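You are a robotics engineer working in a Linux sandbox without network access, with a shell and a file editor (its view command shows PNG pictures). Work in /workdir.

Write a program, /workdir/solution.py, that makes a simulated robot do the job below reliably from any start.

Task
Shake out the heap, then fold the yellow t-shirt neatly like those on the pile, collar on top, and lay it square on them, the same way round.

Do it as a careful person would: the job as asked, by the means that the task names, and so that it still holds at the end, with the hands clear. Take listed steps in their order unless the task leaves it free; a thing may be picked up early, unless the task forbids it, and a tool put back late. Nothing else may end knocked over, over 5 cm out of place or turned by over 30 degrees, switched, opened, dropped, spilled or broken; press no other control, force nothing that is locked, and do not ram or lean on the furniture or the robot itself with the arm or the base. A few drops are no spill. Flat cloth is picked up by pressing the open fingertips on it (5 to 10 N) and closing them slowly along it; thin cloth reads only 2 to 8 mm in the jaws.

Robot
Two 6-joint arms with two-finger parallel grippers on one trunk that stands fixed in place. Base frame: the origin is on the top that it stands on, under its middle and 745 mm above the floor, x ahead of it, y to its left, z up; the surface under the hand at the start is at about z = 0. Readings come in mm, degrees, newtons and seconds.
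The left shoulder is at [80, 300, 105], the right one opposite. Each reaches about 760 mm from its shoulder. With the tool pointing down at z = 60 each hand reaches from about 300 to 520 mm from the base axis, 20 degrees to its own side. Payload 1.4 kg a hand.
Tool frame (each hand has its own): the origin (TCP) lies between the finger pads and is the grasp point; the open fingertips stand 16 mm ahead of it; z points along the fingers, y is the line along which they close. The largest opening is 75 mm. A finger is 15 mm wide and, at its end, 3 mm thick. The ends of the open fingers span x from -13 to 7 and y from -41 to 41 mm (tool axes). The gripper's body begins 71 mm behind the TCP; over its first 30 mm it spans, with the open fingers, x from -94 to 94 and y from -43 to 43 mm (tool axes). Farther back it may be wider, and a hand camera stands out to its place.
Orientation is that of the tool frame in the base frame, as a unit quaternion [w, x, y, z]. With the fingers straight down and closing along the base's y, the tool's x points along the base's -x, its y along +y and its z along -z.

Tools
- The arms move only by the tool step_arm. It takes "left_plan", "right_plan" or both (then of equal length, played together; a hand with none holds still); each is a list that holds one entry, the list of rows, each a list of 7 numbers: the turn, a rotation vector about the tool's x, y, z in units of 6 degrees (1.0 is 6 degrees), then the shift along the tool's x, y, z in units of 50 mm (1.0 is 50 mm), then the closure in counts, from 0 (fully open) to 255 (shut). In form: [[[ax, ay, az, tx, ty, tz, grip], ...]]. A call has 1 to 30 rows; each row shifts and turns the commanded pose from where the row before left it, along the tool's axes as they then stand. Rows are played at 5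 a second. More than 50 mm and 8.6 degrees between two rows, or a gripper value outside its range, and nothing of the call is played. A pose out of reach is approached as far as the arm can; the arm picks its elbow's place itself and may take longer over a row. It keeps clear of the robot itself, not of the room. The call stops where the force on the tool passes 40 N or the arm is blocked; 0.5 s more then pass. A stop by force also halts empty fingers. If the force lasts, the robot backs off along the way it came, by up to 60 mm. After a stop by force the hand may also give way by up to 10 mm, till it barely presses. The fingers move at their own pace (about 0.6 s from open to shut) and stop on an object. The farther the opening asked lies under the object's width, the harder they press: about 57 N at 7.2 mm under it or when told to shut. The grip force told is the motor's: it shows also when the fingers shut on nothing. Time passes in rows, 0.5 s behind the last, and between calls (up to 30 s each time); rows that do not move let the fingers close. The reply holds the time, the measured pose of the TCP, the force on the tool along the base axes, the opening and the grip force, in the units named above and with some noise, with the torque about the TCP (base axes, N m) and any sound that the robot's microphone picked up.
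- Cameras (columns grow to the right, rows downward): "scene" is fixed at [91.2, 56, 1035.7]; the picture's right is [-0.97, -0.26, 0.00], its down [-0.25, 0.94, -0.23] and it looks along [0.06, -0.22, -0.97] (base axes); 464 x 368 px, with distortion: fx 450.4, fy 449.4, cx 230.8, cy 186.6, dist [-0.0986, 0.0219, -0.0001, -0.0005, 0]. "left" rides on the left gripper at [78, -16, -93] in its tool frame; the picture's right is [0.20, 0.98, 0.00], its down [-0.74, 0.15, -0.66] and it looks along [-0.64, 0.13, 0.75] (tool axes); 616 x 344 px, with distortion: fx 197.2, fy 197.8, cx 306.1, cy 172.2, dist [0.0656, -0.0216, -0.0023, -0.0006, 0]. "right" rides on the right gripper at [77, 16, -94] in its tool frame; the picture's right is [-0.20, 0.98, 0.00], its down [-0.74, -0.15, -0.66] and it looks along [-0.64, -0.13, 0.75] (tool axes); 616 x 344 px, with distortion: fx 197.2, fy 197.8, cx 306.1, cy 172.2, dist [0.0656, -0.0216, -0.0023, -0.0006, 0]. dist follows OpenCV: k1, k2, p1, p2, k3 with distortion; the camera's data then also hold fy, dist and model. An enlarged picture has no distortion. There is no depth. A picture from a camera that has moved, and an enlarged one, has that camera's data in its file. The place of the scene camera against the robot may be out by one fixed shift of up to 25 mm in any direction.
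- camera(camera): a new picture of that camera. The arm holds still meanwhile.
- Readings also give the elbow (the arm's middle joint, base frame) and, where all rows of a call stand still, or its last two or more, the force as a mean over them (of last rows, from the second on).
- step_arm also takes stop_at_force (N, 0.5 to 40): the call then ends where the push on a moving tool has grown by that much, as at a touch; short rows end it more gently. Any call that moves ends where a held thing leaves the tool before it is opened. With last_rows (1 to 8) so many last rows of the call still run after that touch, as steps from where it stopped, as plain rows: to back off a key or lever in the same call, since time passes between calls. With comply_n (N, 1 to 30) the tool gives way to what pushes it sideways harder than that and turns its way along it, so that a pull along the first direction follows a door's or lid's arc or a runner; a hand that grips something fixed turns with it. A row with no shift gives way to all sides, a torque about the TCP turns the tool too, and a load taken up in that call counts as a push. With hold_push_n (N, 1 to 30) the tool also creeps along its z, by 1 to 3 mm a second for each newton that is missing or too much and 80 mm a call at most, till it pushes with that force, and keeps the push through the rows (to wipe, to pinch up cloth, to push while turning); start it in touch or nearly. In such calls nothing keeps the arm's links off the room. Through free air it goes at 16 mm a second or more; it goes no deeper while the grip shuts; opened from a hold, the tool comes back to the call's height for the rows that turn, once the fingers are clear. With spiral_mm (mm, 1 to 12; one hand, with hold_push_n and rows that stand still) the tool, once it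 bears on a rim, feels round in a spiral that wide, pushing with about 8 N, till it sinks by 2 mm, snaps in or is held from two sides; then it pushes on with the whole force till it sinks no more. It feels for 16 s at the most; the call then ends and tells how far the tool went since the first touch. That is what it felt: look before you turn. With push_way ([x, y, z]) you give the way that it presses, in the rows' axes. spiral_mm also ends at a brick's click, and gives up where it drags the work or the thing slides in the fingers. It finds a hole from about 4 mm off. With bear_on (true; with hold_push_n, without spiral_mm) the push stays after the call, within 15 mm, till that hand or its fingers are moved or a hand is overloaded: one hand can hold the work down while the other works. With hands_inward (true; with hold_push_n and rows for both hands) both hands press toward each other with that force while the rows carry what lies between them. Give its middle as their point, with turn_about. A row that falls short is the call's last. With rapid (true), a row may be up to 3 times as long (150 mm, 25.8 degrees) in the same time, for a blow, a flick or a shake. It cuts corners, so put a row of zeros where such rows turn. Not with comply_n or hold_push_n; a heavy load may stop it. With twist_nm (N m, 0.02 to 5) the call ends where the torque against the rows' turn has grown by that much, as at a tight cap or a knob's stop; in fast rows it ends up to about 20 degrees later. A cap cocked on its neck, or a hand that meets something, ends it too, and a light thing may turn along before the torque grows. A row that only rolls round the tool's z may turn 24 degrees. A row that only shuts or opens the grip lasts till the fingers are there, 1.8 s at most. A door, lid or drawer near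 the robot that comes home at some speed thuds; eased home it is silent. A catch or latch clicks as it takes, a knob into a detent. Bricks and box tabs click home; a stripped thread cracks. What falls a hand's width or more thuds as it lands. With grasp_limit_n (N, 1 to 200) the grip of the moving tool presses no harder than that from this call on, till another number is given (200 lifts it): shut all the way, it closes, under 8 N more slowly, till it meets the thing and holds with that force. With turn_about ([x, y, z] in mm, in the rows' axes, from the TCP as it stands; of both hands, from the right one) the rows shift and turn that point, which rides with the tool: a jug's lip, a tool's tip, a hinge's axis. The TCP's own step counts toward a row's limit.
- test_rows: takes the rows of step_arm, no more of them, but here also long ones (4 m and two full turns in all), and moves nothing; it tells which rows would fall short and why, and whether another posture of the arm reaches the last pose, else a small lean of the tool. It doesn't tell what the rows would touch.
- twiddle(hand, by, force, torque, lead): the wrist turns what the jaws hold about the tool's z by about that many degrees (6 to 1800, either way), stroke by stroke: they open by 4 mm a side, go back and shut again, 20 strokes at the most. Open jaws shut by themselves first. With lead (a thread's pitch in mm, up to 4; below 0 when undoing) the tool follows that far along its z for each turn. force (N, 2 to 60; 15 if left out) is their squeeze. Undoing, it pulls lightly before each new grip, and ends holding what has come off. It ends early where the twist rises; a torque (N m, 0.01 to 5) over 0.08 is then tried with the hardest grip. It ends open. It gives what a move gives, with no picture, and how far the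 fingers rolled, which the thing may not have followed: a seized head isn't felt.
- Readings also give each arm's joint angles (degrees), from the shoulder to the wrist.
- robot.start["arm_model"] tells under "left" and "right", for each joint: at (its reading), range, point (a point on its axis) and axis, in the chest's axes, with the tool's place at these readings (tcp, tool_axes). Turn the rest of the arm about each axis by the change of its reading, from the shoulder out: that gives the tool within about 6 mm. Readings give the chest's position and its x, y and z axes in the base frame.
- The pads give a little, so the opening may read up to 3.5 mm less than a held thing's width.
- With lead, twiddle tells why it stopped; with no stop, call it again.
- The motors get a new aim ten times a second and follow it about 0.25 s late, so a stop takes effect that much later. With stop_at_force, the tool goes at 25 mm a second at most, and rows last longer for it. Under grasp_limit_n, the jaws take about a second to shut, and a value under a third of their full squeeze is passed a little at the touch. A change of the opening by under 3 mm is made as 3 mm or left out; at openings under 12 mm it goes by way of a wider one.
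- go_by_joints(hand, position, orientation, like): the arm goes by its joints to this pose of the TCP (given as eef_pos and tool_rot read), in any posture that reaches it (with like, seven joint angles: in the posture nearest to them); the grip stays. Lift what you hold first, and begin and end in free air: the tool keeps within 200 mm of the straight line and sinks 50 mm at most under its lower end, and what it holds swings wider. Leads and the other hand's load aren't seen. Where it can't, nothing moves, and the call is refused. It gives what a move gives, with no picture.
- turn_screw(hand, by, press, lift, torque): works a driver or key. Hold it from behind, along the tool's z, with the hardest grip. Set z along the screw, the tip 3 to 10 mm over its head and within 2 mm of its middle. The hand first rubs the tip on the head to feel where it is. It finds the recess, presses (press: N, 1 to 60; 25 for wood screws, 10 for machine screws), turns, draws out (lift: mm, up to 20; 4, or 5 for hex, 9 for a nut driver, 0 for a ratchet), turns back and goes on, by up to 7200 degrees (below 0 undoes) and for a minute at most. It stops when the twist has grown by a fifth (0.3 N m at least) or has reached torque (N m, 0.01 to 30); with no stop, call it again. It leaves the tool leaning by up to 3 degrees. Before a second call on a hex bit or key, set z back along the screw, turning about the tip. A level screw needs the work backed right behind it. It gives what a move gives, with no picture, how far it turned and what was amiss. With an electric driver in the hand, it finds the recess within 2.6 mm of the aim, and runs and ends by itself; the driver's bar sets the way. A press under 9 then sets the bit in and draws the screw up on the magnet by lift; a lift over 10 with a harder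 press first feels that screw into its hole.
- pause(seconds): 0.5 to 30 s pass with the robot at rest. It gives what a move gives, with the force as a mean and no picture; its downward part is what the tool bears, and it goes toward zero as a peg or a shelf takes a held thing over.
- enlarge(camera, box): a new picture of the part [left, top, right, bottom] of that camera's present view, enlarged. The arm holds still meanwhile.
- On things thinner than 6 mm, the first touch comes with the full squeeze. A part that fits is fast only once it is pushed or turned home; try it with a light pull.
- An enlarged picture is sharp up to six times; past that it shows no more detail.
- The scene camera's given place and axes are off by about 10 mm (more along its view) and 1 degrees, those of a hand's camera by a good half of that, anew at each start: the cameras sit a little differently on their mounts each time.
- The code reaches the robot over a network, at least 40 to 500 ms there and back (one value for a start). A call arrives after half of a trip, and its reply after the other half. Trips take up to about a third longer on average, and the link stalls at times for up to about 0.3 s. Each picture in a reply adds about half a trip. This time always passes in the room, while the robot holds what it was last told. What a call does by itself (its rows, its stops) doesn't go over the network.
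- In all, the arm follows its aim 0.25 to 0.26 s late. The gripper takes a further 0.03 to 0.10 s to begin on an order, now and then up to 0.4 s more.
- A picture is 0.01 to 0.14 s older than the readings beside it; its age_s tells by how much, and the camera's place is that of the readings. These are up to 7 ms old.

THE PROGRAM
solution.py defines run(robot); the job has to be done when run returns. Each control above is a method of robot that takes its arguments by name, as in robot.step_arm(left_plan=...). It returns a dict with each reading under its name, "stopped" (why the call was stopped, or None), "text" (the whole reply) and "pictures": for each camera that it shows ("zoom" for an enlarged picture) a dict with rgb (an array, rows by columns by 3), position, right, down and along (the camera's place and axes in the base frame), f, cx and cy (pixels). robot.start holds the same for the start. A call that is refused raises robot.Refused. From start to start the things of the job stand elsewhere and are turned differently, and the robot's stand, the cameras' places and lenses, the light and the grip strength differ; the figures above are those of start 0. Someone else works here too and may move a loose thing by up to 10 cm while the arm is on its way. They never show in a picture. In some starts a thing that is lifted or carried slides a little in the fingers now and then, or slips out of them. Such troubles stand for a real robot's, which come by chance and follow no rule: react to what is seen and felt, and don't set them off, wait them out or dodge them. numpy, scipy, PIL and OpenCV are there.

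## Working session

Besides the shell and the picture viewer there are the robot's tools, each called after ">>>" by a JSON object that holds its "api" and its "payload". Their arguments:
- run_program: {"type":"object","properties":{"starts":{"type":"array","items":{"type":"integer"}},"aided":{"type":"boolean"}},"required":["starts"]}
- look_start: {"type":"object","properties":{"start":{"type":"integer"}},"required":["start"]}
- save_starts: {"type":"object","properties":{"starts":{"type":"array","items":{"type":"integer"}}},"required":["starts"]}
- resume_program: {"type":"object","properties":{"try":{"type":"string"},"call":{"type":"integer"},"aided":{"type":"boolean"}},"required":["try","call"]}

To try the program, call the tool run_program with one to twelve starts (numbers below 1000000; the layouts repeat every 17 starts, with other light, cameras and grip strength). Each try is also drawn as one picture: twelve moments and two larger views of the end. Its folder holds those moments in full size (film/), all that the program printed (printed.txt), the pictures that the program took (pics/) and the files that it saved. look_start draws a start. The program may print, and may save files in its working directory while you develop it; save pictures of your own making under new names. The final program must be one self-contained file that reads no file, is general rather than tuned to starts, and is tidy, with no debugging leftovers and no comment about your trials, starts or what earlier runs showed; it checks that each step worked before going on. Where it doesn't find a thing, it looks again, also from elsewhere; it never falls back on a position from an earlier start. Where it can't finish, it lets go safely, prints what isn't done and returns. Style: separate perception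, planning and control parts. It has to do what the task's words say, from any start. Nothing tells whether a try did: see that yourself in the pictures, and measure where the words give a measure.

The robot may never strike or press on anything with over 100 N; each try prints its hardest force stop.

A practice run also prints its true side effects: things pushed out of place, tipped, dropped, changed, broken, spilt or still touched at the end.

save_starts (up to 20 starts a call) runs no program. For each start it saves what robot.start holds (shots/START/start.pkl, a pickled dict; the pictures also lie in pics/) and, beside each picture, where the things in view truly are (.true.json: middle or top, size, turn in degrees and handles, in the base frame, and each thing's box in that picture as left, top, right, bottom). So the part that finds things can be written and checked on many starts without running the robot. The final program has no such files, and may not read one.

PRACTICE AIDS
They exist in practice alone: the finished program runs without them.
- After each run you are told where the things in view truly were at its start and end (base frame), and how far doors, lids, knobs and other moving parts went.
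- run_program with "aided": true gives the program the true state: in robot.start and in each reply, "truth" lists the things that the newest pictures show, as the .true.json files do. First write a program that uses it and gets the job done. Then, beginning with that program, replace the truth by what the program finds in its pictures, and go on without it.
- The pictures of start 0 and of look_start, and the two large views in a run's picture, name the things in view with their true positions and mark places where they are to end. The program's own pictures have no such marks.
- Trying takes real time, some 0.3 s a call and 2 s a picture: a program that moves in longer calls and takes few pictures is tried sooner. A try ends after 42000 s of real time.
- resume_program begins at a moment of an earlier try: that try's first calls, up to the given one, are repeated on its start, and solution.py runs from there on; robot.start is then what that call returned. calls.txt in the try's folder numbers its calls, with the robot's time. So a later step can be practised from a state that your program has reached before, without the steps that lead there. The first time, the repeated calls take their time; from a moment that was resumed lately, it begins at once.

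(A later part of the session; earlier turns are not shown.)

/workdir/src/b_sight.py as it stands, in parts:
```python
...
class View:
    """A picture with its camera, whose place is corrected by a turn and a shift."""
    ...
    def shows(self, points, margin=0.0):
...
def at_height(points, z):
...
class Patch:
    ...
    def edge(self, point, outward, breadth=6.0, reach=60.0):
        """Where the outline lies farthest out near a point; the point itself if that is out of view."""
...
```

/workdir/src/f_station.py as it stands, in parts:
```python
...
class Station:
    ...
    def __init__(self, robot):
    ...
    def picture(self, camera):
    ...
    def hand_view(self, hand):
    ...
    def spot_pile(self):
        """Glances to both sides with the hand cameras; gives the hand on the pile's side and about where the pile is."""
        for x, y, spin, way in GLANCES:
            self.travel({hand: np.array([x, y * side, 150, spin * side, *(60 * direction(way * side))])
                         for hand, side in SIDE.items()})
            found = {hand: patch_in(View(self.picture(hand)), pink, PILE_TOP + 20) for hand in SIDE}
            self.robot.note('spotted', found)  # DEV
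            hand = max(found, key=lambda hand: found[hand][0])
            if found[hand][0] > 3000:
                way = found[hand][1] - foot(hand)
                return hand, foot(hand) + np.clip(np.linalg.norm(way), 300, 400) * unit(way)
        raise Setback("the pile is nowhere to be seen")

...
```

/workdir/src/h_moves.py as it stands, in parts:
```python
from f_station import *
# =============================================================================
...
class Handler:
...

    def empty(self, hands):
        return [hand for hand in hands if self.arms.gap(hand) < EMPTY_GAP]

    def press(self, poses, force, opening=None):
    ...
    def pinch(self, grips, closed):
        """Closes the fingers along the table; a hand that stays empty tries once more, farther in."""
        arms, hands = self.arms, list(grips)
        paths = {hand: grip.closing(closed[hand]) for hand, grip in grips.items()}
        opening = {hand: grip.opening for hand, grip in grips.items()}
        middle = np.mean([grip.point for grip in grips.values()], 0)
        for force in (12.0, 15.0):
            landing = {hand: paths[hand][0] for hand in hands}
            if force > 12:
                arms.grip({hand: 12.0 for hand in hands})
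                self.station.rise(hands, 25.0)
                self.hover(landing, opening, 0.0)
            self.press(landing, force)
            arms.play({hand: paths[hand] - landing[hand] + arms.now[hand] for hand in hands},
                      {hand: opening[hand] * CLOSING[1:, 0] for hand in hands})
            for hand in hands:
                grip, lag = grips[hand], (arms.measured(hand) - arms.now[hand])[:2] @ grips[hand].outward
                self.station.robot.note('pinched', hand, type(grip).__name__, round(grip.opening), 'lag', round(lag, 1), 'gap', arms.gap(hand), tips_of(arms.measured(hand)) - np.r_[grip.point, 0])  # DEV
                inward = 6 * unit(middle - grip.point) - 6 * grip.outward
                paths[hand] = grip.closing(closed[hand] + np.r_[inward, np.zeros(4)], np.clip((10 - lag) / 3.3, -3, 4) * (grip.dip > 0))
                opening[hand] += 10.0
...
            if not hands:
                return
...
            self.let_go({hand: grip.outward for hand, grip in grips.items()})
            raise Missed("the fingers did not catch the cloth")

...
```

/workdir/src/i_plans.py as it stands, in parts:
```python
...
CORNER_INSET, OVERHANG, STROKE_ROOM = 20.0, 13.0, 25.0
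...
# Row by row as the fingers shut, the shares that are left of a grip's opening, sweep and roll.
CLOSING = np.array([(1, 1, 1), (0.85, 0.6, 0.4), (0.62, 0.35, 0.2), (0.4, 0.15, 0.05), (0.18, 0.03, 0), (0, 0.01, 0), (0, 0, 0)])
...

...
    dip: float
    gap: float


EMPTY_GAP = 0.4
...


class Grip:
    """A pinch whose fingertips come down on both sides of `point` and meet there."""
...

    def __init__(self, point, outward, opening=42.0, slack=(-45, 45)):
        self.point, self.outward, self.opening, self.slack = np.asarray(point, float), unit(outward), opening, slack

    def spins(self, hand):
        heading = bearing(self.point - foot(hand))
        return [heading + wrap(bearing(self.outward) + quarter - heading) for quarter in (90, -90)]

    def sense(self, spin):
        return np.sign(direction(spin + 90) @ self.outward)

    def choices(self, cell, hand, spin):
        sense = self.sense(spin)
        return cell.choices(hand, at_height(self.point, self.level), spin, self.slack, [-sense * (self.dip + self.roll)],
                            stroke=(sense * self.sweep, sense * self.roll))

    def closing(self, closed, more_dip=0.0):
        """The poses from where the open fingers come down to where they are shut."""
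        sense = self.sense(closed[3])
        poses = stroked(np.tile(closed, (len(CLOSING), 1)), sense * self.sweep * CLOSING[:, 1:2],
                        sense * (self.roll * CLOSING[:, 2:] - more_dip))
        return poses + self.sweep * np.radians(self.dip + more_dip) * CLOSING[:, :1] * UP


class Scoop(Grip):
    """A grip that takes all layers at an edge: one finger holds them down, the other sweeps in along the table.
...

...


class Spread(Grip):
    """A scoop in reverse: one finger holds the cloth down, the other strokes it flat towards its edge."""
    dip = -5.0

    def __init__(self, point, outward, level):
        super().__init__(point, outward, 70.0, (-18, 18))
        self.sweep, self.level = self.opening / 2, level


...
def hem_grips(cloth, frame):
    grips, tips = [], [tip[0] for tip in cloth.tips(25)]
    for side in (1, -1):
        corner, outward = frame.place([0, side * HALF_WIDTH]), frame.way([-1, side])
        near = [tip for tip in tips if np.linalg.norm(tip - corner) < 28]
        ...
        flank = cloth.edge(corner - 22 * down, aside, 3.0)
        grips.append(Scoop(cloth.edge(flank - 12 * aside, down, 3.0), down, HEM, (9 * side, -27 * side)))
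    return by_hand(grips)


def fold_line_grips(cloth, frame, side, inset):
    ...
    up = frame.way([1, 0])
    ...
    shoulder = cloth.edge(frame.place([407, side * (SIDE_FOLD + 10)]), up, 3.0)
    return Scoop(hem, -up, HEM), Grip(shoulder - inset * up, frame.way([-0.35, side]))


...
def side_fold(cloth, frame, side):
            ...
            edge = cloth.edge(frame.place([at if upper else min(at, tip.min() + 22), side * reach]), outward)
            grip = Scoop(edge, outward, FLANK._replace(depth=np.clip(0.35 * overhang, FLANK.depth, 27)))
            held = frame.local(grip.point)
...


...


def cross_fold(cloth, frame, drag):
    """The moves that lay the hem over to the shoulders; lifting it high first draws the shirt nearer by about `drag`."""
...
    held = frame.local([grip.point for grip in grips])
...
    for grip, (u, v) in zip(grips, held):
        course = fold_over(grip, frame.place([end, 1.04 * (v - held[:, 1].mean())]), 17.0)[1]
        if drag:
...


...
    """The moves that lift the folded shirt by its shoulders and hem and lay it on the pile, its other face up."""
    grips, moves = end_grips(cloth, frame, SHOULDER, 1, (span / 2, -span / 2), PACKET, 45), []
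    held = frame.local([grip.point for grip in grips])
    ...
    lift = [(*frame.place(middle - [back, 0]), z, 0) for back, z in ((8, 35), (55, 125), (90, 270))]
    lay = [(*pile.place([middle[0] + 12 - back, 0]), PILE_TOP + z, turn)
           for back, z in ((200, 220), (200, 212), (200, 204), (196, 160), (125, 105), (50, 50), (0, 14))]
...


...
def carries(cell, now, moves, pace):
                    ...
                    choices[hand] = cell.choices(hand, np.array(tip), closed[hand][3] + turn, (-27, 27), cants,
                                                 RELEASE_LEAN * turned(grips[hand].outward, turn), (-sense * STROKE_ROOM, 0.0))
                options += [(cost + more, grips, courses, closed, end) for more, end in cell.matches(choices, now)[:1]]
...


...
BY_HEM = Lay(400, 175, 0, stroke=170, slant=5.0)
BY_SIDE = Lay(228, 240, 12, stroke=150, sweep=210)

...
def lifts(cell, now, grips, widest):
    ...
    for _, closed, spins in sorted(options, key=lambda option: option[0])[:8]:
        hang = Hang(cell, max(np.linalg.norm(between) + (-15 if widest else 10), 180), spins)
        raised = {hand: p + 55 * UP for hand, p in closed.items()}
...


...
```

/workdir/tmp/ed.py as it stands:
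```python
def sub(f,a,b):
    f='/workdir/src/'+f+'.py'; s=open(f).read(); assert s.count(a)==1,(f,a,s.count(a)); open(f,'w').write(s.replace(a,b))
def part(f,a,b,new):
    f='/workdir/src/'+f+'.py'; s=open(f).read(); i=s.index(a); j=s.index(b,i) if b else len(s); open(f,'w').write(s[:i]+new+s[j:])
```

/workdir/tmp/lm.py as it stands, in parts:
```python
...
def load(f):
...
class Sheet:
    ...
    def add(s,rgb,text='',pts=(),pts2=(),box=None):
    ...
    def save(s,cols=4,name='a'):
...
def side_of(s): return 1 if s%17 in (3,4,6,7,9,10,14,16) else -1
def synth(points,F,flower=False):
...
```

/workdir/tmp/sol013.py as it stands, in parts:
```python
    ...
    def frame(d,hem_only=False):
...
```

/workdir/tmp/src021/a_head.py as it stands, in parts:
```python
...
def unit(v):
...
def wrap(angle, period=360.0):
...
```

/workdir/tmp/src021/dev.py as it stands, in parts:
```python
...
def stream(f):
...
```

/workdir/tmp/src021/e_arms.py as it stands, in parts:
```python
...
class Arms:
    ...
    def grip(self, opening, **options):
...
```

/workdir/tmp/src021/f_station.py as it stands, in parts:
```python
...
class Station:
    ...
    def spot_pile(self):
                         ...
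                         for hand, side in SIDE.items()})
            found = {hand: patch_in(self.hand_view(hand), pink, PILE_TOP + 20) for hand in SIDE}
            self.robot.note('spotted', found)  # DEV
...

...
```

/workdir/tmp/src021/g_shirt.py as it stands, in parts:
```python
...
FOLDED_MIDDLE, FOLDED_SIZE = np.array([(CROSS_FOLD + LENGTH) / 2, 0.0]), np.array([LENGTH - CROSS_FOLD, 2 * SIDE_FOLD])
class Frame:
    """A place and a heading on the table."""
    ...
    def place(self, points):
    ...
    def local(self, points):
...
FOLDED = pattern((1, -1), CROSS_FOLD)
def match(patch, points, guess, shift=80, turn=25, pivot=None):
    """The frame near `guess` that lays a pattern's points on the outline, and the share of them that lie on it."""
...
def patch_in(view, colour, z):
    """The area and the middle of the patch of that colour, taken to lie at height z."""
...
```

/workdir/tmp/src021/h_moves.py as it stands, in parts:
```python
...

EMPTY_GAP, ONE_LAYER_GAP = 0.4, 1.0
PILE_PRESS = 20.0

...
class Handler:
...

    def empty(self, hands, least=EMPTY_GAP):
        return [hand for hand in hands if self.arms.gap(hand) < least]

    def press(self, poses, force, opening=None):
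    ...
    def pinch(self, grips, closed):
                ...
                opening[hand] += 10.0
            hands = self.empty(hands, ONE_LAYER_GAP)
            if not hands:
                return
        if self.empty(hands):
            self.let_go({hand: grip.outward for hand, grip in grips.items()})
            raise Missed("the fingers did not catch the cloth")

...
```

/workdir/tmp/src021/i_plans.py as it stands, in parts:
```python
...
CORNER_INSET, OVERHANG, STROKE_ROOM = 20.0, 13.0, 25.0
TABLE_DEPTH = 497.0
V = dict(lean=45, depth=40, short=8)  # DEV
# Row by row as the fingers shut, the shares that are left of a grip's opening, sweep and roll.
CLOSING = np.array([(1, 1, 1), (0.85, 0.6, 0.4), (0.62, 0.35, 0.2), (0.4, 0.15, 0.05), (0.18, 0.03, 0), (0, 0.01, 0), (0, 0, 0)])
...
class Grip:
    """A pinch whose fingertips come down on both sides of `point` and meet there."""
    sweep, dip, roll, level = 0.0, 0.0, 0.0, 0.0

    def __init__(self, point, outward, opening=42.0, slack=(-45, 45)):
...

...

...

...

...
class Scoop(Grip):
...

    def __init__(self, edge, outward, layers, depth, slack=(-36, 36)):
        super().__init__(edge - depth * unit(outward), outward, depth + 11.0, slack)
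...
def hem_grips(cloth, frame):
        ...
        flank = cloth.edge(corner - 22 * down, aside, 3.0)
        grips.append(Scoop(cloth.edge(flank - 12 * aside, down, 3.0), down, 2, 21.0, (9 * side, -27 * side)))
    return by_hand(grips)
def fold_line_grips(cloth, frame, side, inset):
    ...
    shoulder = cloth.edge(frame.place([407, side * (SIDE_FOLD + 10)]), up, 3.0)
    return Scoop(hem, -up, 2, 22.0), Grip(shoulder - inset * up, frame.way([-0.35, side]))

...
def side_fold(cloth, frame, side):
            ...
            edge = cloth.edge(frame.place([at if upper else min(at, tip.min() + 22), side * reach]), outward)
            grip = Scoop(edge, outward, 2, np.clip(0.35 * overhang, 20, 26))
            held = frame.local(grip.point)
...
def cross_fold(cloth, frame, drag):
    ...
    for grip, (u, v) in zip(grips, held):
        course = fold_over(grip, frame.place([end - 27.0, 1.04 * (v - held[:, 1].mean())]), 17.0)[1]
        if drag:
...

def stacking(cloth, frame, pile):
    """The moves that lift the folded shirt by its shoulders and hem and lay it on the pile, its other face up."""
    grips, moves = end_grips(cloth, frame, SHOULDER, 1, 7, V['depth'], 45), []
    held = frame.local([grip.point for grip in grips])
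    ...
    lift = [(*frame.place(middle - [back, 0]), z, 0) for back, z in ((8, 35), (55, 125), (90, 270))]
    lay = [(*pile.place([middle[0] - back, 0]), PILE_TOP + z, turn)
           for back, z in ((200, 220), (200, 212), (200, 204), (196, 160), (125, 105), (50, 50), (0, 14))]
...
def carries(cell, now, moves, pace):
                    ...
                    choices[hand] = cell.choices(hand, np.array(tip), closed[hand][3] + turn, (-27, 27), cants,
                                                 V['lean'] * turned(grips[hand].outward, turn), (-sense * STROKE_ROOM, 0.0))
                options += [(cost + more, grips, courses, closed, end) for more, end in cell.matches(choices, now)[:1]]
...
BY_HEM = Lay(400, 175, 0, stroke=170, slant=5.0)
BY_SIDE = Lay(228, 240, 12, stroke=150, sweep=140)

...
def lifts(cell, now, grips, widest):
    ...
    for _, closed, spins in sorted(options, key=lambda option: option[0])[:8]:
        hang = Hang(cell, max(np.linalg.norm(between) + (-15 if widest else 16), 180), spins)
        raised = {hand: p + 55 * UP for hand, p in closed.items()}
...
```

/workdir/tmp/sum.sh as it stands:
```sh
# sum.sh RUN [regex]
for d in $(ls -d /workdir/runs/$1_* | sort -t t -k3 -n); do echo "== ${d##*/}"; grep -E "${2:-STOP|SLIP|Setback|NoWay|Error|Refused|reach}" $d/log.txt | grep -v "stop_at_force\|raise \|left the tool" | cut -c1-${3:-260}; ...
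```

```bash
cd /workdir && cat > tmp/x.py <<'EOF'
from ed import *
sub('f_station',"patch_in(self.hand_view(hand), pink, PILE_TOP + 20)","patch_in(View(self.picture(hand)), pink, PILE_TOP + 20)")
sub('i_plans','''    sweep, dip, roll, level = 0.0, 0.0, 0.0, 0.0
''','''    sweep, dip, roll, level, gap = 0.0, 0.0, 0.0, 0.0, EMPTY_GAP
''')
sub('i_plans','''class Grip:
''','''class Bite(NamedTuple):
    """How far in an edge is gripped, how far the hand dips for it, and the least that its layers read in the jaws."""
    depth: float
    dip: float
    gap: float


EMPTY_GAP = 0.4
HEM, FLANK, DOUBLE_HEM, PACKET = Bite(26, 1.5, 1.7), Bite(22, 2.0, 1.3), Bite(34, 6.5, 2.9), Bite(46, 5.5, 4.4)


class Grip:
''')
part('i_plans','    def __init__(self, edge, outward, layers, depth','class Spread','''    def __init__(self, edge, outward, bite, slack=(-36, 36)):
        super().__init__(edge - bite.depth * unit(outward), outward, bite.depth + 11.0, slack)
        self.sweep, self.dip, self.gap = self.opening / 2, bite.dip, bite.gap


''')
sub('i_plans',"down, 2, 21.0, (9 * side, -27 * side))","down, HEM, (9 * side, -27 * side))")
sub('i_plans',"Scoop(hem, -up, 2, 22.0)","Scoop(hem, -up, HEM)")
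sub('i_plans',"Scoop(edge, outward, 2, np.clip(0.35 * overhang, 20, 26))","Scoop(edge, outward, FLANK._replace(depth=np.clip(0.35 * overhang, FLANK.depth, 27)))")
sub('i_plans',"(-15 if widest else 16)","(-15 if widest else 10)")
sub('i_plans',"stroke=150, sweep=140)","stroke=150, sweep=210)")
sub('i_plans',"V['lean'] * turned","RELEASE_LEAN * turned")
sub('i_plans',"""TABLE_DEPTH = 497.0
V = dict(lean=45, depth=40, short=8)  # DEV
""","""RELEASE_LEAN = 45.0
SHARED_REACH = np.array([497.0, 185.0])
V = {}  # DEV
""")
part('i_plans','def end_grips','    for grip, (u, v) in zip(grips, held):','''def end_grips(cloth, frame, end, way, places, bite, slack):
    """Grips at two `places` across the folded shirt's end that lies at about u = `end` and faces `way` (1, -1) along u."""
    outward = frame.way([way, 0])
    return [Scoop(cloth.edge(frame.place([end, v]), outward), outward, bite, np.sign(v) * way * np.array([-27, slack]))
            for v in places]


def cross_fold(cloth, frame, drag):
    """The moves that lay the hem over to the shoulders; lifting it high first draws the shirt nearer by about `drag`."""
    sides, moves, up = np.array([1, -1]), [], frame.way([1, 0])
    flanks = frame.local([cloth.edge(frame.place([35, side * SIDE_FOLD]), frame.way([0, side])) for side in sides])[:, 1]
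    places = sides * (np.clip(sides * flanks, SIDE_FOLD - 12, SIDE_FOLD + 12) - CORNER_INSET)
    grips = end_grips(cloth, frame, 0.0, -1, places, DOUBLE_HEM, 63)
    held = frame.local([grip.point for grip in grips])
    shoulders = [cloth.edge(frame.place([SHOULDER, side * (SIDE_FOLD - CORNER_INSET)]), up) for side in sides]
    end = (SHOULDER if drag else frame.local(shoulders)[:, 0].mean()) - 8 - DOUBLE_HEM.depth
''')
sub('i_plans',"[end - 27.0, 1.04","[end, 1.04")
sub('i_plans',"def stacking(cloth, frame, pile):","def stacking(cloth, frame, span, pile):")
sub('i_plans',"end_grips(cloth, frame, SHOULDER, 1, 7, V['depth'], 45)","end_grips(cloth, frame, SHOULDER, 1, (span / 2, -span / 2), PACKET, 45)")
sub('i_plans',"[middle[0] - back, 0]), PILE_TOP","[middle[0] + 12 - back, 0]), PILE_TOP")
sub('h_moves',"EMPTY_GAP, ONE_LAYER_GAP = 0.4, 1.0\n","")
sub('h_moves',"""            hands = self.empty(hands, ONE_LAYER_GAP)
            if not hands:
                return
        if self.empty(hands):
""","""            hands = [hand for hand in hands if arms.gap(hand) < grips[hand].gap]
            if not hands:
                return
        if any(arms.gap(hand) < max(0.6 * grips[hand].gap, EMPTY_GAP) for hand in hands):
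""")
sub('h_moves',"""    def empty(self, hands, least=EMPTY_GAP):
        return [hand for hand in hands if self.arms.gap(hand) < least]
""","""    def empty(self, hands):
        return [hand for hand in hands if self.arms.gap(hand) < EMPTY_GAP]
""")
EOF
cd tmp && python x.py && cd ..; bash tmp/sum.sh 021 '# (located|span|pile|margins|aim)' 200
```

```text
== 021_start0
# pile at [ 332.9 -517.5] 31828.0 [ 347.3 -606. ]
# span 412.69244762075454
# located cuff [509.8 -28.5] 179.0 0.81 104397.0
# located cuff [512.4 -28.9] 179.1 0.8 106358.0
# span 317.16606714568627
# located hem [164.8  -7.2] 0.0 0.8 146091.0
# located hem [163.1  -8.4] 0.2 0.79 147485.0
# located side [162.2  -0.3] -1.0 0.83 109087.0
# located side [149.7 -10. ] 1.9 0.96 78977.0
# located tuck [150.7 -21.2] 3.9 0.92 79749.0
# aim 79.11668182392248 1.0 [-10.5   1.1]
# located half [ 75.7 -67.9] 11.0 0.91 40942.0
# pile [ 346.9 -629.4] -166.1 0.86 36006.0 [288.5  -0.7] [('t-s', 379.0, -12.0, 52.0), ('pin', 345.0, -627.0, 105.0), ('gre', 335.0, -640.0, 102.0), ('oar', 341.0, -633.0, 103.0)]
# pile [ 388. -275.] 180.0 0.7 35120.0 [288.  -1.] [('t-s', 379.0, -12.0, 52.0), ('pin', 390.0, -270.0, 91.0), ('gre', 380.0, -274.0, 89.0), ('oar', 384.0, -275.0, 90.0)]
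# margins [ 13.5   8.  -22.5   3. ] [258.7   0.6] [('t-s', 407.0, -274.0, 92.0), ('pin', 389.0, -270.0, 91.0), ('gre', 379.0, -274.0, 89.0), ('oar', 384.0, -275.0, 90.0)]
# margins [ 13.5   8.  -23.3   4. ] [259.2   1.1] [('t-s', 408.0, -274.0, 90.0), ('pin', 390.0, -270.0, 91.0), ('gre', 380.0, -274.0, 89.0), ('oar', 384.0, -275.0, 90.0)]
== 021_start1
# pile at [ 364.9 -517.7] 36812.0 [ 385.4 -590.7]
# span 420.3102154405137
# located cuff [512.6 -29.5] -179.7 0.73 110685.0
# located cuff [514.8 -27.4] -179.8 0.69 113316.0
# span 319.00660058817203
# located hem [161.2  -1.4] 3.3 0.84 142732.0
# located hem [161.6  -2.8] 3.3 0.87 141431.0
# located side [153.5  12.4] 0.4 0.74 103803.0
# located side [148.6  17. ] 0.6 0.91 76868.0
# aim 72.49091368805216 1.0 [-19.8  -1.9]
# located half [72.4 14.3] 0.5 0.8 40385.0
# pile [ 385.9 -593.4] -159.5 0.81 35959.0 [289.    3.7] [('t-s', 375.0, 12.0, 56.0), ('pin', 385.0, -597.0, 109.0), ('gre', 376.0, -607.0, 106.0), ('oar', 382.0, -603.0, 108.0)]
# pile [ 375.  -242.5] -177.7 0.71 34929.0 [286.4  -4.7] [('t-s', 375.0, 12.0, 56.0), ('pin', 383.0, -241.0, 95.0), ('gre', 370.0, -248.0, 92.0), ('oar', 378.0, -246.0, 94.0)]
# margins [ 42.6   2.  -31.6  30.2] [252.1  18.7] [('t-s', 419.0, -258.0, 97.0), ('pin', 383.0, -241.0, 95.0), ('gre', 370.0, -248.0, 92.0), ('oar', 378.0, -246.0, 94.0)]
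# margins [ 43.6   3.2 -33.8  29.2] [249.3  18.1] [('t-s', 421.0, -257.0, 96.0), ('pin', 383.0, -241.0, 95.0), ('gre', 370.0, -248.0, 92.0), ('oar', 378.0, -246.0, 94.0)]
== 021_start2
# pile at [ 340.8 -405.5] 29262.0 [ 315.7 -524.5]
# span 429.7534551408694
# located cuff [510.9 -27.6] -179.1 0.82 104960.0
# located cuff [510.1 -27.1] -179.0 0.81 106273.0
# span 320.08058142538465
# located hem [165.1 -23.8] -18.2 0.25 54258.0
== 021_start3
== 021_start4
== 021_start5
# pile at [ 343.6 -397.9] 32574.0 [ 319.4 -503. ]
# span 423.4218897010068
# located cuff [509.3 -35.3] 179.6 0.79 108008.0
# located cuff [509.  -35.7] 179.7 0.79 108760.0
# span 322.0330864465475
# located hem [164.   -1.8] 0.3 0.74 143105.0
# located hem [163.9  -3.4] 0.3 0.73 143533.0
# located side [162.1   7.5] -2.1 0.8 104372.0
# located side [153.7  -2.5] 0.6 0.93 75931.0
# aim 77.61280911694905 0.9782608695652174 [-0.5 -4.5]
# located half [ 88.7 -42.4] 6.5 0.93 41143.0
# pile [ 299.7 -490.4] 177.7 0.87 35940.0 [287.3  -1.6] [('t-s', 402.0, -7.0, 42.0), ('pin', 309.0, -489.0, 89.0), ('gre', 299.0, -491.0, 86.0), ('oar', 303.0, -493.0, 88.0)]
# pile [ 357.2 -261.4] 175.1 0.72 35139.0 [287.1  -4.8] [('t-s', 402.0, -7.0, 42.0), ('pin', 370.0, -259.0, 87.0), ('gre', 359.0, -261.0, 85.0), ('oar', 364.0, -266.0, 86.0)]
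# margins [  6.8  15.2 -13.3  11.2] [266.4  -9.6] [('t-s', 380.0, -260.0, 87.0), ('pin', 370.0, -259.0, 87.0), ('gre', 359.0, -261.0, 85.0), ('oar', 364.0, -266.0, 86.0)]
# margins [  7.7  16.1 -13.1   9.7] [266.7  -8.8] [('t-s', 381.0, -260.0, 87.0), ('pin', 370.0, -258.0, 87.0), ('gre', 359.0, -261.0, 85.0), ('oar', 364.0, -266.0, 86.0)]
== 021_start6
# pile at [299.7 480.4] 15861.0 [211.6 540.3]
# span 469.0141199421409
# located cuff [494.6  26.1] -174.1 0.64 102381.0
# located cuff [492.4  30.9] -173.3 0.67 101525.0
# span 309.5885726658992
# located hem [165.8  -0.7] 5.1 0.74 134069.0
# located hem [163.7  -0.6] 5.2 0.76 133848.0
# span 370.3512306474931
# located sidehang [293.5 215.1] -88.1 0.56 108877.0
# located side [289.7 230.5] -89.2 0.75 74425.0
# located tuck [282.9 235.9] -88.0 0.73 74290.0
# located half [307.8 222.3] -92.6 0.84 40953.0
# pile [170.1 573. ] 32.9 0.93 36645.0 [288.9   0.4] [('t-s', 289.0, -89.0, 55.0), ('pin', 183.0, 564.0, -59.0), ('gre', 188.0, 569.0, -61.0), ('oar', 185.0, 571.0, -60.0)]
# pile [399.2 159.4] 17.4 0.69 34611.0 [292.6   8.7] [('t-s', 289.0, -89.0, 55.0), ('pin', 398.0, 155.0, -79.0), ('gre', 409.0, 168.0, -81.0), ('oar', 402.0, 162.0, -80.0)]
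# margins [89.8  8.9 16.2  6.2] [331.4 -21.1] [('t-s', 347.0, 124.0, 99.0), ('pin', 398.0, 155.0, -79.0), ('gre', 409.0, 168.0, -81.0), ('oar', 402.0, 162.0, -80.0)]
# margins [90.4 10.  15.5  9.2] [331.6 -20.7] [('t-s', 346.0, 124.0, 96.0), ('pin', 399.0, 155.0, -79.0), ('gre', 409.0, 168.0, -81.0), ('oar', 402.0, 162.0, -80.0)]
== 021_start7
# pile at [261.9 545.6] 24640.0 [222.9 676.8]
# span 450.7201579366408
# located cuff [495.9  54.9] -179.3 0.75 102734.0
# located cuff [496.3  66.3] -176.0 0.63 101126.0
# span 313.2161577782144
# located hem [166.   -1.9] 3.4 0.89 142963.0
# located hem [162.5   2.2] 3.4 0.8 144766.0
# span 386.2583682803971
# located sidehang [302.6 215.6] -86.3 0.79 111461.0
# located side [322.  219.2] -91.6 0.84 74748.0
# located half [237.3 195.9] -77.6 0.99 40025.0
# pile [150.9 678.8] 21.5 0.88 36312.0 [288.1  -0.4] [('t-s', 309.0, -115.0, 49.0), ('pin', 172.0, 663.0, -69.0), ('gre', 181.0, 672.0, -72.0), ('oar', 175.0, 670.0, -70.0)]
== 021_start10
== 021_start12
# pile at [ 326.7 -439.8] 38781.0 [ 346.4 -584.7]
# span 425.24909952538013
# located cuff [522.3 -45.6] 177.1 0.79 107269.0
# located cuff [519.8 -47.4] 176.9 0.78 107669.0
# span 322.5487091982465
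# located hem [207.9  -0.8] -19.5 0.69 122252.0
# located hem [208.4  -0.5] -19.6 0.68 120448.0
# located side [213.1   3.2] -21.2 0.69 88872.0
# located side [217.7   6.4] -21.4 0.75 70782.0
# located tuck [227.   4.] -26.2 0.69 66868.0
# aim 148.39206198194006 0.6304347826086957 [19.6 21.4]
# located half [107.8  57.4] -25.3 0.74 43069.0
# pile [ 322.5 -559.6] 178.9 0.67 34447.0 [288.2   8.1] [('t-s', 398.0, -63.0, 46.0), ('pin', 333.0, -559.0, 84.0), ('gre', 323.0, -557.0, 81.0), ('oar', 327.0, -563.0, 83.0)]
# pile [ 365.  -341.2] 176.6 0.64 33611.0 [286.6  11. ] [('t-s', 398.0, -63.0, 46.0), ('pin', 380.0, -349.0, 81.0), ('gre', 370.0, -346.0, 79.0), ('oar', 374.0, -354.0, 80.0)]
# margins [ 43.1  17.3 -27.3  34.7] False [('t-s', 415.0, -357.0, 109.0), ('pin', 356.0, -348.0, 87.0), ('gre', 370.0, -346.0, 79.0), ('oar', 374.0, -354.0, 80.0)]
# margins [ 39.6  16.6 -27.2  34.9] False [('t-s', 416.0, -357.0, 108.0), ('pin', 356.0, -348.0, 87.0), ('gre', 370.0, -346.0, 79.0), ('oar', 374.0, -353.0, 80.0)]
== 021_start13
# pile at [ 340.3 -437.7] 28961.0 [ 383.8 -539.3]
# span 272.85558363438554
# located cuff [486.4 -72.4] -179.1 0.32 55207.0
# located cuff [486.4 -72.3] -179.0 0.32 55201.0
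# located hem [486.4 -72.2] -179.0 0.32 55206.0
# located hem [486.4 -72.3] -179.0 0.32 55206.0
# located hem [486.5 -72. ] -179.0 0.32 55200.0
== 021_start16
```

```bash
cd /workdir && cat tmp/lm.py tmp/f3.py tmp/pr.py tmp/maps.py && cat src/d_calib.py
```

```text
import sys,glob,time; sys.path.insert(0,'/workdir/src')
from g_shirt import *
from dev import stream
class T(TableMap):
    def __init__(s): pass
def load(f):
    t=T(); t.rgb=np.zeros(MAP_SHAPE+(3,),np.uint8); t.rgb[120:,420:1380]=cv2.imread(f)[::-1,::-1,::-1]; t.seen=ndimage.binary_closing(t.rgb.max(-1)>0,iterations=2); return t
def each(pat,names=None):
    for d in sorted(glob.glob('/workdir/runs/'+pat),key=lambda r:(r.split('_')[0],int(r.split('start')[-1].split('_')[0]))):
        try: M=stream(d+'/maps.pkl')
        except FileNotFoundError: continue
        for f,marks,lines,truth in M:
            if names and f[8:-4] not in names: continue
            y=[t for t in truth or [] if 'yellow' in t['name']]
            yield d.split('/')[-1]+' '+f[4:-4],load(d+'/'+f),y[0] if y else None
class Sheet:
    def __init__(s,sc=.5,box=(60,640,-380,380)): s.ims=[]; s.sc=sc; s.box=box
    def add(s,rgb,text='',pts=(),pts2=(),box=None):
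        x0,x1,y0,y1=[int(v) for v in (box if box is not None else s.box)]; P=400
        im=np.pad(rgb,((P,P),(P,P),(0,0)))[x0+140+P:x1+140+P,y0+900+P:y1+900+P][::-1,::-1,::-1]
        im=cv2.resize(np.ascontiguousarray(im),None,fx=s.sc,fy=s.sc,interpolation=cv2.INTER_AREA if s.sc<1 else cv2.INTER_CUBIC)
        for q,c,r in ((pts,(0,0,255),1),(pts2,(255,0,0),3)):
            for p in q: cv2.circle(im,(int((y1-p[1]-.5)*s.sc),int((x1-p[0]-.5)*s.sc)),r,c,-1)
        for k,t in enumerate(text.split('\n')): cv2.putText(im,t,(3,14+14*k),0,.45,(0,0,200),1)
        s.ims.append(im)
    def save(s,cols=4,name='a'):
        h=max(i.shape[0] for i in s.ims); w=max(i.shape[1] for i in s.ims); ims=[np.pad(i,((0,h-i.shape[0]),(0,w-i.shape[1]),(0,0))) for i in s.ims]
        while len(ims)%cols: ims.append(ims[0]*0)
        cv2.imwrite(f'/workdir/tmp/{name}.png',np.vstack([np.hstack(ims[i:i+cols]) for i in range(0,len(ims),cols)]))
import json,pickle
def picture(f):
    p={k:(np.array(v) if isinstance(v,list) else v) for k,v in json.load(open(f[:-4]+'.json')).items()}; p['rgb']=cv2.imread(f)[...,::-1]; return p
def side_of(s): return 1 if s%17 in (3,4,6,7,9,10,14,16) else -1
def synth(points,F,flower=False):
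    t=T(); t.rgb=np.full(MAP_SHAPE+(3,),150,np.uint8); t.seen=np.ones(MAP_SHAPE,bool)
    cv2.fillPoly(t.rgb,[(F.place(points)-MAP_ORIGIN)[:,::-1].round().astype(np.int32)],(240,200,50))
    if flower: cv2.circle(t.rgb,tuple(int(v) for v in (F.place(FLOWER)-MAP_ORIGIN)[::-1]),35,(90,110,230),-1)
    return Cloth([t])
np.set_printoptions(precision=1,suppress=True,linewidth=200)
def explain(C,now,paths,every=2):
    from c_reach import joint_angles,tool_axes,linkage,BALL_RADII,JOINT_LIMITS
    n=len(next(iter(paths.values())))
    for k in range(0,n,every):
        o=''; B={}; bad=False
        for h in SIDE:
            p=paths[h][k] if h in paths else now[h]; a,room=joint_angles(h,p[:3],tool_axes(p)); B[h]=linkage(h,a)[2]; d=np.degrees(a); m=np.minimum(d-JOINT_LIMITS[0],JOINT_LIMITS[1]-d)
            cl=C.clearance(h,B[h]); bad|=min(m.min(),room,cl)<0
            o+=f" {p.round().astype(int).tolist()} j{m.argmin()+1}:{m.min():.0f} rm{room:.0f} cl{cl:.0f} |"
        G=np.linalg.norm(B['left'][:,None]-B['right'],axis=-1)-BALL_RADII[:,None]-BALL_RADII
        if bad or G.min()<23 or k==0 or k>=n-every: print(k,o,round(G.min()),[int(v) for v in np.unravel_index(G.argmin(),G.shape)])
from lm import *
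from j_job import *
g=1; C=Cell(); C.open_side=g; now={h:park_pose(h) for h in SIDE}
d='021_start7'; C.offsets=[k for k in stream(f'/workdir/runs/{d}/keep.pkl') if k[1]=='state'][-1][2]
n,t,y=list(each(d,['half']))[-1]; M=stream(f'/workdir/runs/{d}/maps.pkl'); m=[m for m in M if 'half' in m[0]][-1]
cloth=synth(m[2][0],Frame(np.zeros(2),0)); F=match(cloth,FOLDED,Frame([310,-110],-80,FOLDED_MIDDLE))[0]; print(F.place(FOLDED_MIDDLE),F.heading)
P=next(pile_places(cloth,Frame([151,679],21.5,FOLDED_MIDDLE))); C.pile=P; print(P.place(FOLDED_MIDDLE),P.heading)
mv=stacking(cloth,F,P); print([m[0].point for m in mv])
for hands in itertools.permutations(SIDE):
    G=dict(zip(hands,[m[0] for m in mv])); print(hands,[len(f) for f in pinches(C,now,G)],[[len(g.choices(C,h,s)[1]) for s in g.spins(h)] for h,g in G.items()])
def rows(n,keys,firm,*a):
    paths,marks,st=C.plan(n,keys,firm,16.); print('--- strain',round(st,2)); explain(C,n,paths,2); return None
C.rows=rows
list(carries(C,now,mv,45.))
# pr.py RUN starts stages names [scale] [crop]
import sys,glob,cv2,numpy as np,os
a=sys.argv; sc=float(a[5]) if len(a)>5 else .75; c=[int(v) for v in a[6].split(',')] if len(a)>6 else (160,50,470,290)
rows=[]
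for s in a[2].split(','):
    for st in a[3].split(','):
        row=[]
        for h in ('left','right'):
            for n in a[4].split(','):
                f=f'/workdir/runs/{a[1]}_start{s}/probe_{st}_{n}_{h}.jpg'
                im=cv2.imread(f) if os.path.exists(f) else np.zeros((344,616,3),np.uint8)
                im=cv2.resize(im,(616,344))[c[1]:c[3],c[0]:c[2]]; im=cv2.resize(im,None,fx=sc,fy=sc,interpolation=cv2.INTER_AREA if sc<1 else cv2.INTER_CUBIC)
                cv2.putText(im,f'{s} {st} {n} {h[0]}',(3,13),0,.45,(0,0,255),1); row.append(im)
        rows.append(np.hstack(row))
cv2.imwrite('/workdir/tmp/a.png',np.vstack(rows))
# maps.py RUNGLOB [namepattern] [cols] [scale] [x0 x1 y0 y1]
import sys,glob,fnmatch; sys.path.insert(0,'/workdir/src')
from b_sight import *
from dev import stream
a=sys.argv; pats=(a[2] if len(a)>2 else '*').split(','); cols=int(a[3]) if len(a)>3 else 4; sc=float(a[4]) if len(a)>4 else .5
x0,x1,y0,y1=map(int,a[5:9]) if len(a)>5 else (60,640,-380,380)
ds=[]
for g in a[1].split(','): ds+=sorted(glob.glob('/workdir/tmp/'+g if g[0] in 'fs' else f'/workdir/runs/{g}' + ('' if 'start' in g else '_*')),key=lambda r:int(r.split('start')[-1].split('_')[0]))
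def px(p): return (int((y1-p[1])*sc),int((x1-p[0])*sc))
ims=[]
for d in ds:
    try: M=stream(d+'/maps.pkl')
    except FileNotFoundError: continue
    if pats==['last']: M=M[-1:]
    for f,marks,lines,truth in M:
        if pats!=['last'] and not any(fnmatch.fnmatch(f,f'*{p}*') for p in pats): continue
        im=cv2.imread(d+'/'+f); X=700; Y=480
        im=cv2.resize(im[X-x1:X-x0,Y-y1:Y-y0],None,fx=sc,fy=sc,interpolation=cv2.INTER_AREA if sc<1 else cv2.INTER_CUBIC)
        for l in lines[1:]: cv2.polylines(im,[np.array([px(p) for p in l])],True,(255,0,255),1)
        for p in marks: cv2.circle(im,px(p),2,(0,0,255),-1)
        tx=d.split('start')[-1]+' '+f[4:-4]
        for t in truth or []:
            if 'yellow' in t['name']:
                tx+=f" {t['lies_open']}"
                for p,n in zip(t['own_corners']+[t['neck']],'hiBAN'): u=px(p); cv2.putText(im,n,(u[0]-4,u[1]+4),0,.4,(200,0,0),1)
        cv2.putText(im,tx,(3,14),0,.5,(0,0,255),1); ims.append(im)
while len(ims)%cols: ims.append(ims[0]*0)
cv2.imwrite('/workdir/tmp/a.png',np.vstack([np.hstack(ims[i:i+cols]) for i in range(0,len(ims),cols)]))
from b_sight import *
from c_reach import *
# =============================================================================
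# Perception: calibration of the arms and the scene camera
# =============================================================================

SHUT_FINGERS = np.array([(x, side * y, z) for side in (-1, 1) for x, y, z in
                         ((7, 2.0, 16), (-5, 2.0, 16), (7, 10.0, -14), (-35, 3.0, -14))])
OPEN_FINGERS = np.array([[7.0, -39.0, 16.0], [7.0, 39.0, 16.0]])


def find_fingertips(zoom, tcp, axes):
    """The pixel where the shut fingers end, found by their sharp outline near the expected place, or None."""
    expected = zoom.pixels(tcp + FINGERTIP * axes[:, 2])
    corners = zoom.pixels(tcp + SHUT_FINGERS @ axes.T) - expected
    hull = cv2.convexHull(corners.astype(np.float32), returnPoints=False).ravel()
    light = np.log(zoom.rgb.max(-1).astype(np.float32) + 10)
    slope = np.stack(np.gradient(cv2.GaussianBlur(light, (0, 0), 1.3) - cv2.GaussianBlur(light, (0, 0), 4.0))[::-1], -1)
    edges = []
    for ends in zip(hull, np.roll(hull, -1)):
        front, rear = sorted(ends, key=lambda k: -SHUT_FINGERS[k, 2])
        edge = corners[rear] - corners[front]
        if SHUT_FINGERS[front, 2] > 0 and np.linalg.norm(edge) > 8:
            outward = turned(unit(edge), 90)
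            outward *= np.sign(outward @ (corners[front] - corners.mean(0)))
            rise = np.pad(np.tanh(slope @ outward / 0.04), 250)
            lines = [250 + np.linspace(corners[front], corners[front] + turned(edge, swing), 12)[1:-1]
                     for swing in range(-9, 10, 3)]
            edges.append(np.max([np.mean([rise[v:v + zoom.size[1], u:u + zoom.size[0]] for u, v in line.round().astype(int)], 0)
                                 for line in lines], 0))
    score = np.mean(edges, 0) + np.min(edges, 0)
    distance = np.linalg.norm(np.stack(np.indices(score.shape)[::-1], -1) - expected, axis=-1)
    score[distance > 75 * zoom.focal[0] / np.linalg.norm(tcp - zoom.position)] = 0
    return np.array(np.unravel_index(score.argmax(), score.shape)[::-1], float) if score.max() > 1.05 else None


def find_own_fingertips(views):
    """The pixels where the open fingers end in their hand's pictures, in which they alone stay in place."""
    light = np.mean([np.log(cv2.GaussianBlur(view.rgb.max(-1).astype(np.float32), (0, 0), 0.7) + 10) for view in views], 0)
    shade, pixels = light - ndimage.grey_closing(light, (1, 41)), []
    for u, v in views[0].pixels(OPEN_FINGERS).round().astype(int) - [40, 38]:
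        window = shade[v:v + 85, u:u + 80]
        finger = largest_patch(window < np.percentile(window, 3) / 2)
        top = (finger.sum(1) >= 2).argmax()
        pixels.append([u + np.flatnonzero(finger[top]).mean(), v + top - 0.5])
    return np.array(pixels)


def find_edges(view, points, outward):
    """Pixels on the shirt's edge near where these points of it should show, and which of them were clearly found."""
    expected = view.pixels(points)
    across = view.pixels(points + np.cross(outward, [0, 0, 1])) - expected
    across = turned(across, 90) / np.maximum(np.linalg.norm(across, axis=1, keepdims=True), 1e-6)
    across *= np.sign(dot(across, view.pixels(points + outward) - expected))[:, None]
    lines = (expected[:, None] + np.arange(-26, 26.5, 0.5)[:, None] * across[:, None]).astype(np.float32)
    rgb = cv2.remap(cv2.GaussianBlur(view.rgb, (0, 0), 0.8), lines, None, cv2.INTER_LINEAR).astype(float)
    tint = (rgb[..., :2].min(-1) - rgb[..., 2]) / (rgb.max(-1) + 20)
    rows, at = np.arange(len(points)), ndimage.gaussian_filter1d(tint, 2.5, axis=1, order=1)[:, 8:-8].argmin(1) + 8
    pixels = lines[rows, at]
    sharp = tint[rows, at + 8] < np.minimum(tint[rows, at - 8] - 0.12, 0.22)
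    return pixels, sharp & view.clear(pixels, 5) & view.shows(points)


def rotation(degrees):
    return cv2.Rodrigues(np.radians(degrees))[0]


def tempered(misses):
    """Misses scaled so that gross ones count for little."""
    return np.sign(misses) * 2 * np.sqrt(np.log1p(np.square(misses) / 4))


class Calibration:
    """The joints' offsets and the cameras' true places, fitted to all that has been seen and felt so far."""
    SPREAD = np.array([1.5, 1.5, 1.5, 2.5, 2.5, 3.0] * 2 + ([0.6] * 3 + [6.0] * 3) * 2 + [1.0] * 3 + [18.0] * 3 + [2.0])

    def __init__(self, scene):
        self.eye = scene.position
        self.evidence = {hand: [] for hand in SIDE}
        self.adopt(np.zeros(self.SPREAD.size))

    def adopt(self, values):
        *parts, self.give = values * self.SPREAD
        self.values, parts = values, np.reshape(parts, (5, 6))
        self.offsets = dict(zip(SIDE, np.radians(parts[:2])))
        self.mounts = {hand: (rotation(part[:3]), part[3:]) for hand, part in zip(SIDE, parts[2:4])}
        self.scene_turn, self.true_eye = rotation(parts[4, :3]), self.eye + parts[4, 3:]

    def scene_view(self, picture):
        return View(picture, self.scene_turn, self.true_eye - self.scene_turn @ self.eye)

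    def hand_view(self, picture, hand, tool, opening=OPEN):
        (tcp, axes), (turn, shift) = offset_tool(hand, *tool, self.offsets[hand]), self.mounts[hand]
        turn = axes @ turn @ tool[1].T
        view = View(picture, turn, tcp + axes @ shift - turn @ tool[0])
        view.fingertips = view.pixels(tcp + OPEN_FINGERS * [1, opening / OPEN, 1] @ axes.T)
        return view

    def add_sighting(self, hand, tool, ray):
        """The scene camera saw the shut fingertips along this ray."""
        ray = unit(ray) @ self.scene_turn
        self.evidence[hand].append((tool, lambda tcp, axes: tempered(
            np.cross(tcp + FINGERTIP * axes[:, 2] - self.true_eye, self.scene_turn @ ray) / 2.5)))

    def add_touch(self, hand, tool):
        """The shut fingertips were on the table, but for the arm's give."""
        self.evidence[hand].append((tool, lambda tcp, axes: tempered(
            tcp[2:] + FINGERTIP * axes[2, 2] - np.hypot(5.5 * axes[2, 0], 2.5 * axes[2, 1]) + self.give)))

    def on_cloth(self, scene_rays):
        """Where rays of the scene camera, in its uncorrected axes, meet the cloth on the table."""
        rays = scene_rays @ self.scene_turn.T
        return self.true_eye + rays * (EDGE_HEIGHT - self.true_eye[2]) / rays[:, 2:]

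    def add_survey(self, shots, points, outward):
        """The hands' cameras took these (tool, picture) of their open fingers and of an edge that the scene camera mapped."""
        scene_rays = (points - self.true_eye) @ self.scene_turn
        for hand in shots:
            own = [View(picture, axes.T, -axes.T @ tcp) for (tcp, axes), picture in shots[hand]]
            if len(own) >= 6:
                self.add_fingertips(hand, shots[hand][0][0], own)
            for (tool, picture), local in zip(shots[hand], own):
                view, points = self.hand_view(picture, hand, tool), self.on_cloth(scene_rays)
                pixels, found = find_edges(view, points, outward)
                found &= np.linalg.norm(points - view.position, axis=1) < 3 * view.position[2]
                if found.sum() > 8:
                    self.add_edge(hand, tool, local.position, local.rays(pixels[found]), scene_rays[found], outward[found])
        self.fit()

    def add_fingertips(self, hand, tool, views):
        camera, rays = views[0].position, views[0].rays(find_own_fingertips(views))
        self.evidence[hand].append((tool, lambda *_: tempered(
            np.cross((OPEN_FINGERS - self.mounts[hand][1]) @ self.mounts[hand][0] - camera, rays).ravel())))
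        self.fit()

    def add_edge(self, hand, tool, camera, rays, scene_rays, outward):
        def misses(tcp, axes):
            turn, shift = self.mounts[hand]
            eye, seen = tcp + axes @ (turn @ camera + shift), rays @ (axes @ turn).T
            seen *= (EDGE_HEIGHT - eye[2]) / seen[:, 2:]
            distance = np.linalg.norm(seen, axis=1)
            doubt = (0.7 + distance / 200) * distance / eye[2]
            return tempered(dot(eye + seen - self.on_cloth(scene_rays), outward) / doubt) * np.sqrt(12 / len(rays))

        self.evidence[hand].append((tool, misses))

    def fit(self):
        def residuals(values):
            self.adopt(values)
            found = [values]
            for hand, evidence in self.evidence.items():
                if evidence:
                    tools = offset_tool(hand, *map(np.array, zip(*(tool for tool, _ in evidence))), self.offsets[hand])
                    found += [misses(*tool) for (_, misses), *tool in zip(evidence, *tools)]
            return np.concatenate(found)

        self.adopt(least_squares(residuals, self.values, ftol=1e-4, max_nfev=40).x)
```

```bash
cd /workdir/tmp && cat > e23.py <<'EOF'
from lm import *
S=Sheet(1.0)
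for d in sorted(glob.glob('/workdir/runs/021_*')):
    try: M=stream(d+'/maps.pkl')
    except: continue
    for f,marks,lines,truth in M:
        if 'pile' not in f: continue
        t=[t for t in truth if 'pink' in t['name']][0]; T0=Frame(np.array(t['centre'][:2]),t['yaw']+90)
        c=synth(lines[0],Frame(np.zeros(2),0)); o=f"{d[-7:]} {f[4:7]} "
        for sc in (1,.97,.95,.93):
            P=(FOLDED-FOLDED_MIDDLE)*sc
            F,fit=match(c,P,Frame(marks[0],0.,[-35,0]),10,180,np.array([-35.,0]))
            o+=f"| {T0.local(F.origin)} {wrap(F.heading-T0.heading):.1f} {fit:.2f}"
        print(o, np.ptp(T0.local(lines[0]),axis=0))
        if abs(T0.origin[1])<400:
            x,y=T0.origin; S.add(load(d+'/'+f).rgb,d[-7:],F.place(P),T0.place([[0,0],[114,94],[114,-94],[-114,94],[-114,-94]]),(x-160,x+160,y-150,y+150))
S.save(5)
EOF
python e23.py
```

```text
_start0 247 | [-1.7  2.1] -0.3 0.90| [-2.9  2.3] -0.5 0.95| [-3.   2.2] -0.1 0.97| [-2.7  1.7] 0.2 0.99 [213.  187.7]
_start0 258 | [1.5 4. ] -1.0 0.79| [0.6 2.1] 1.9 0.94| [0.5 1.9] 1.8 0.98| [0.3 1.9] 1.8 0.99 [213.3 180.6]
_start1 250 | [-2.6  0.4] -2.0 0.86| [-3.3 -0.9] -0.5 0.94| [-3.2 -1.2] -0.4 0.98| [-3.3 -1.3] 0.5 0.99 [214.1 186.7]
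_start1 261 | [ 7.2 -1.4] -0.2 0.82| [ 5.9 -2.6] 0.0 0.94| [ 5.7 -2.9] -0.0 0.96| [ 6.1 -3.1] 0.3 1.00 [213.1 181.1]
start12 259 | [11.9  7.3] -1.3 0.76| [9.  6.2] 0.1 0.92| [8.7 6.1] -0.1 0.97| [9.  5.9] 0.0 0.98 [210.6 183.2]
start12 268 | [15.7 -4.2] 5.7 0.69| [14.3  2.1] -0.0 0.86| [14.1  0.9] 1.0 0.95| [14.2  0.9] 0.8 0.97 [213.4 177.8]
_start5 234 | [8.4 1. ] -1.1 0.88| [7.4 0.9] -0.5 0.93| [7.6 0.6] 0.1 0.97| [8. 0.] 0.3 1.00 [214.8 187. ]
_start5 243 | [11.8  2. ] -2.5 0.80| [11.5 -0.8] 0.1 0.93| [11.1 -1.4] 0.7 0.97| [11.4 -1.2] 0.9 1.00 [215.5 179.6]
_start6 247 | [-7.1 14.2] 1.5 0.93| [-7.7 14.4] 2.0 0.96| [-7.5 14.1] 2.1 0.99| [-7.6 14.3] 3.2 1.00 [218.1 187.2]
_start6 257 | [ 2.2 12.4] -0.3 0.79| [ 0.4 10.4] 1.9 0.90| [ 0.3 10. ] 2.0 0.96| [0.6 9.2] 2.9 1.00 [214.8 179.4]
_start7 247 | [-14.6  22.6] 0.2 0.88| [-15.4  22.1] 1.3 0.96| [-15.2  21.8] 1.5 0.98| [-14.9  21.2] 1.6 1.00 [216.6 188.6]
```

View /workdir/tmp/a.png

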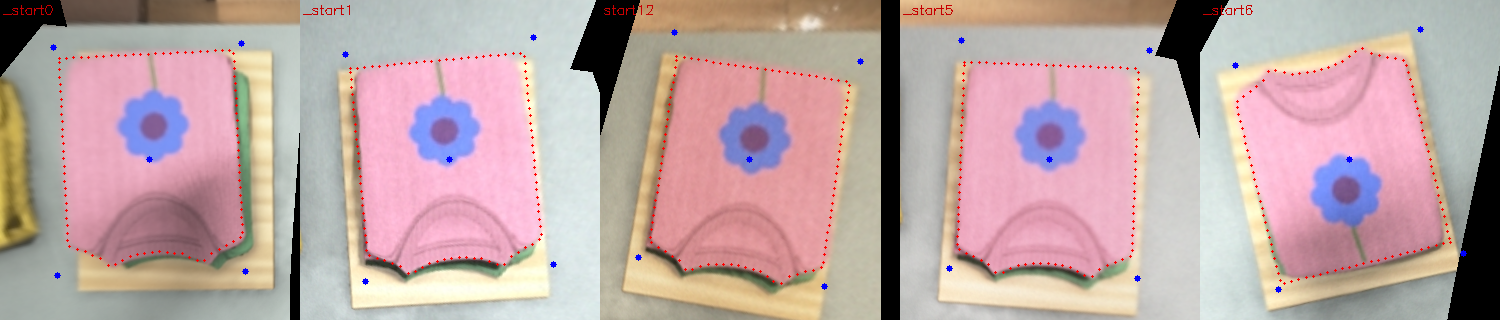

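```bash
cd /workdir/tmp && cat > e24.py <<'EOF'
from lm import *
import os
for s in sorted(int(x) for x in os.listdir('/workdir/shots')):
    v=View(pickle.load(open(f'/workdir/shots/{s}/start.pkl','rb'))['pictures']['scene']); g=side_of(s)
    ps=[([415,165],10),([415,200],10),([385,180],0)] if g>0 else [([365,-260],180),([365,-320],180),([395,-280],180)]
    print(s,g,[round(v.shows(at_height(Frame(p,h,FOLDED_MIDDLE).place(FOLDED),44),4).mean(),2) for p,h in ps],end=' | ')
EOF
python e24.py | sed 's/np.float64//g'; python maps.py 021_start0,021_start5,021_start6 laid 3 0.8 180 620 -450 330
```

```text
0 -1 [(1.0), (1.0), (1.0)] | 1 -1 [(1.0), (1.0), (1.0)] | 2 -1 [(0.48), (0.33), (0.43)] | 3 1 [(1.0), (1.0), (1.0)] | 4 1 [(1.0), (1.0), (1.0)] | 5 -1 [(1.0), (1.0), (1.0)] | 6 1 [(0.77), (0.64), (0.77)] | 7 1 [(1.0), (1.0), (1.0)] | 8 -1 [(1.0), (1.0), (1.0)] | 9 1 [(1.0), (1.0), (1.0)] | 10 1 [(1.0), (1.0), (1.0)] | 11 -1 [(1.0), (1.0), (1.0)] | 12 -1 [(1.0), (1.0), (1.0)] | 13 -1 [(1.0), (1.0), (1.0)] | 14 1 [(1.0), (1.0), (1.0)] | 15 -1 [(1.0), (1.0), (1.0)] | 16 1 [(0.68), (0.61), (0.73)] | 17 -1 [(1.0), (1.0), (1.0)] | 18 -1 [(1.0), (1.0), (1.0)] | 19 -1 [(1.0), (1.0), (1.0)] | 20 1 [(1.0), (1.0), (1.0)] | 21 1 [(1.0), (1.0), (1.0)] | 22 -1 [(1.0), (0.85), (1.0)] | 23 1 [(1.0), (1.0), (1.0)] | 24 1 [(1.0), (1.0), (1.0)] | 25 -1 [(1.0), (1.0), (1.0)] | 26 1 [(1.0), (1.0), (1.0)] | 27 1 [(1.0), (1.0), (1.0)] | 28 -1 [(1.0), (1.0), (1.0)] | 29 -1 [(1.0), (0.94), (0.96)] | 30 -1 [(1.0), (1.0), (1.0)] | 31 1 [(1.0), (1.0), (1.0)] | 32 -1 [(1.0), (1.0), (1.0)] | 33 1 [(1.0), (1.0), (1.0)] | 1000 1 [(1.0), (1.0), (1.0)] | 2001 -1 [(1.0), (1.0), (1.0)] | 30002 1 [(1.0), (1.0), (1.0)] | 
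```

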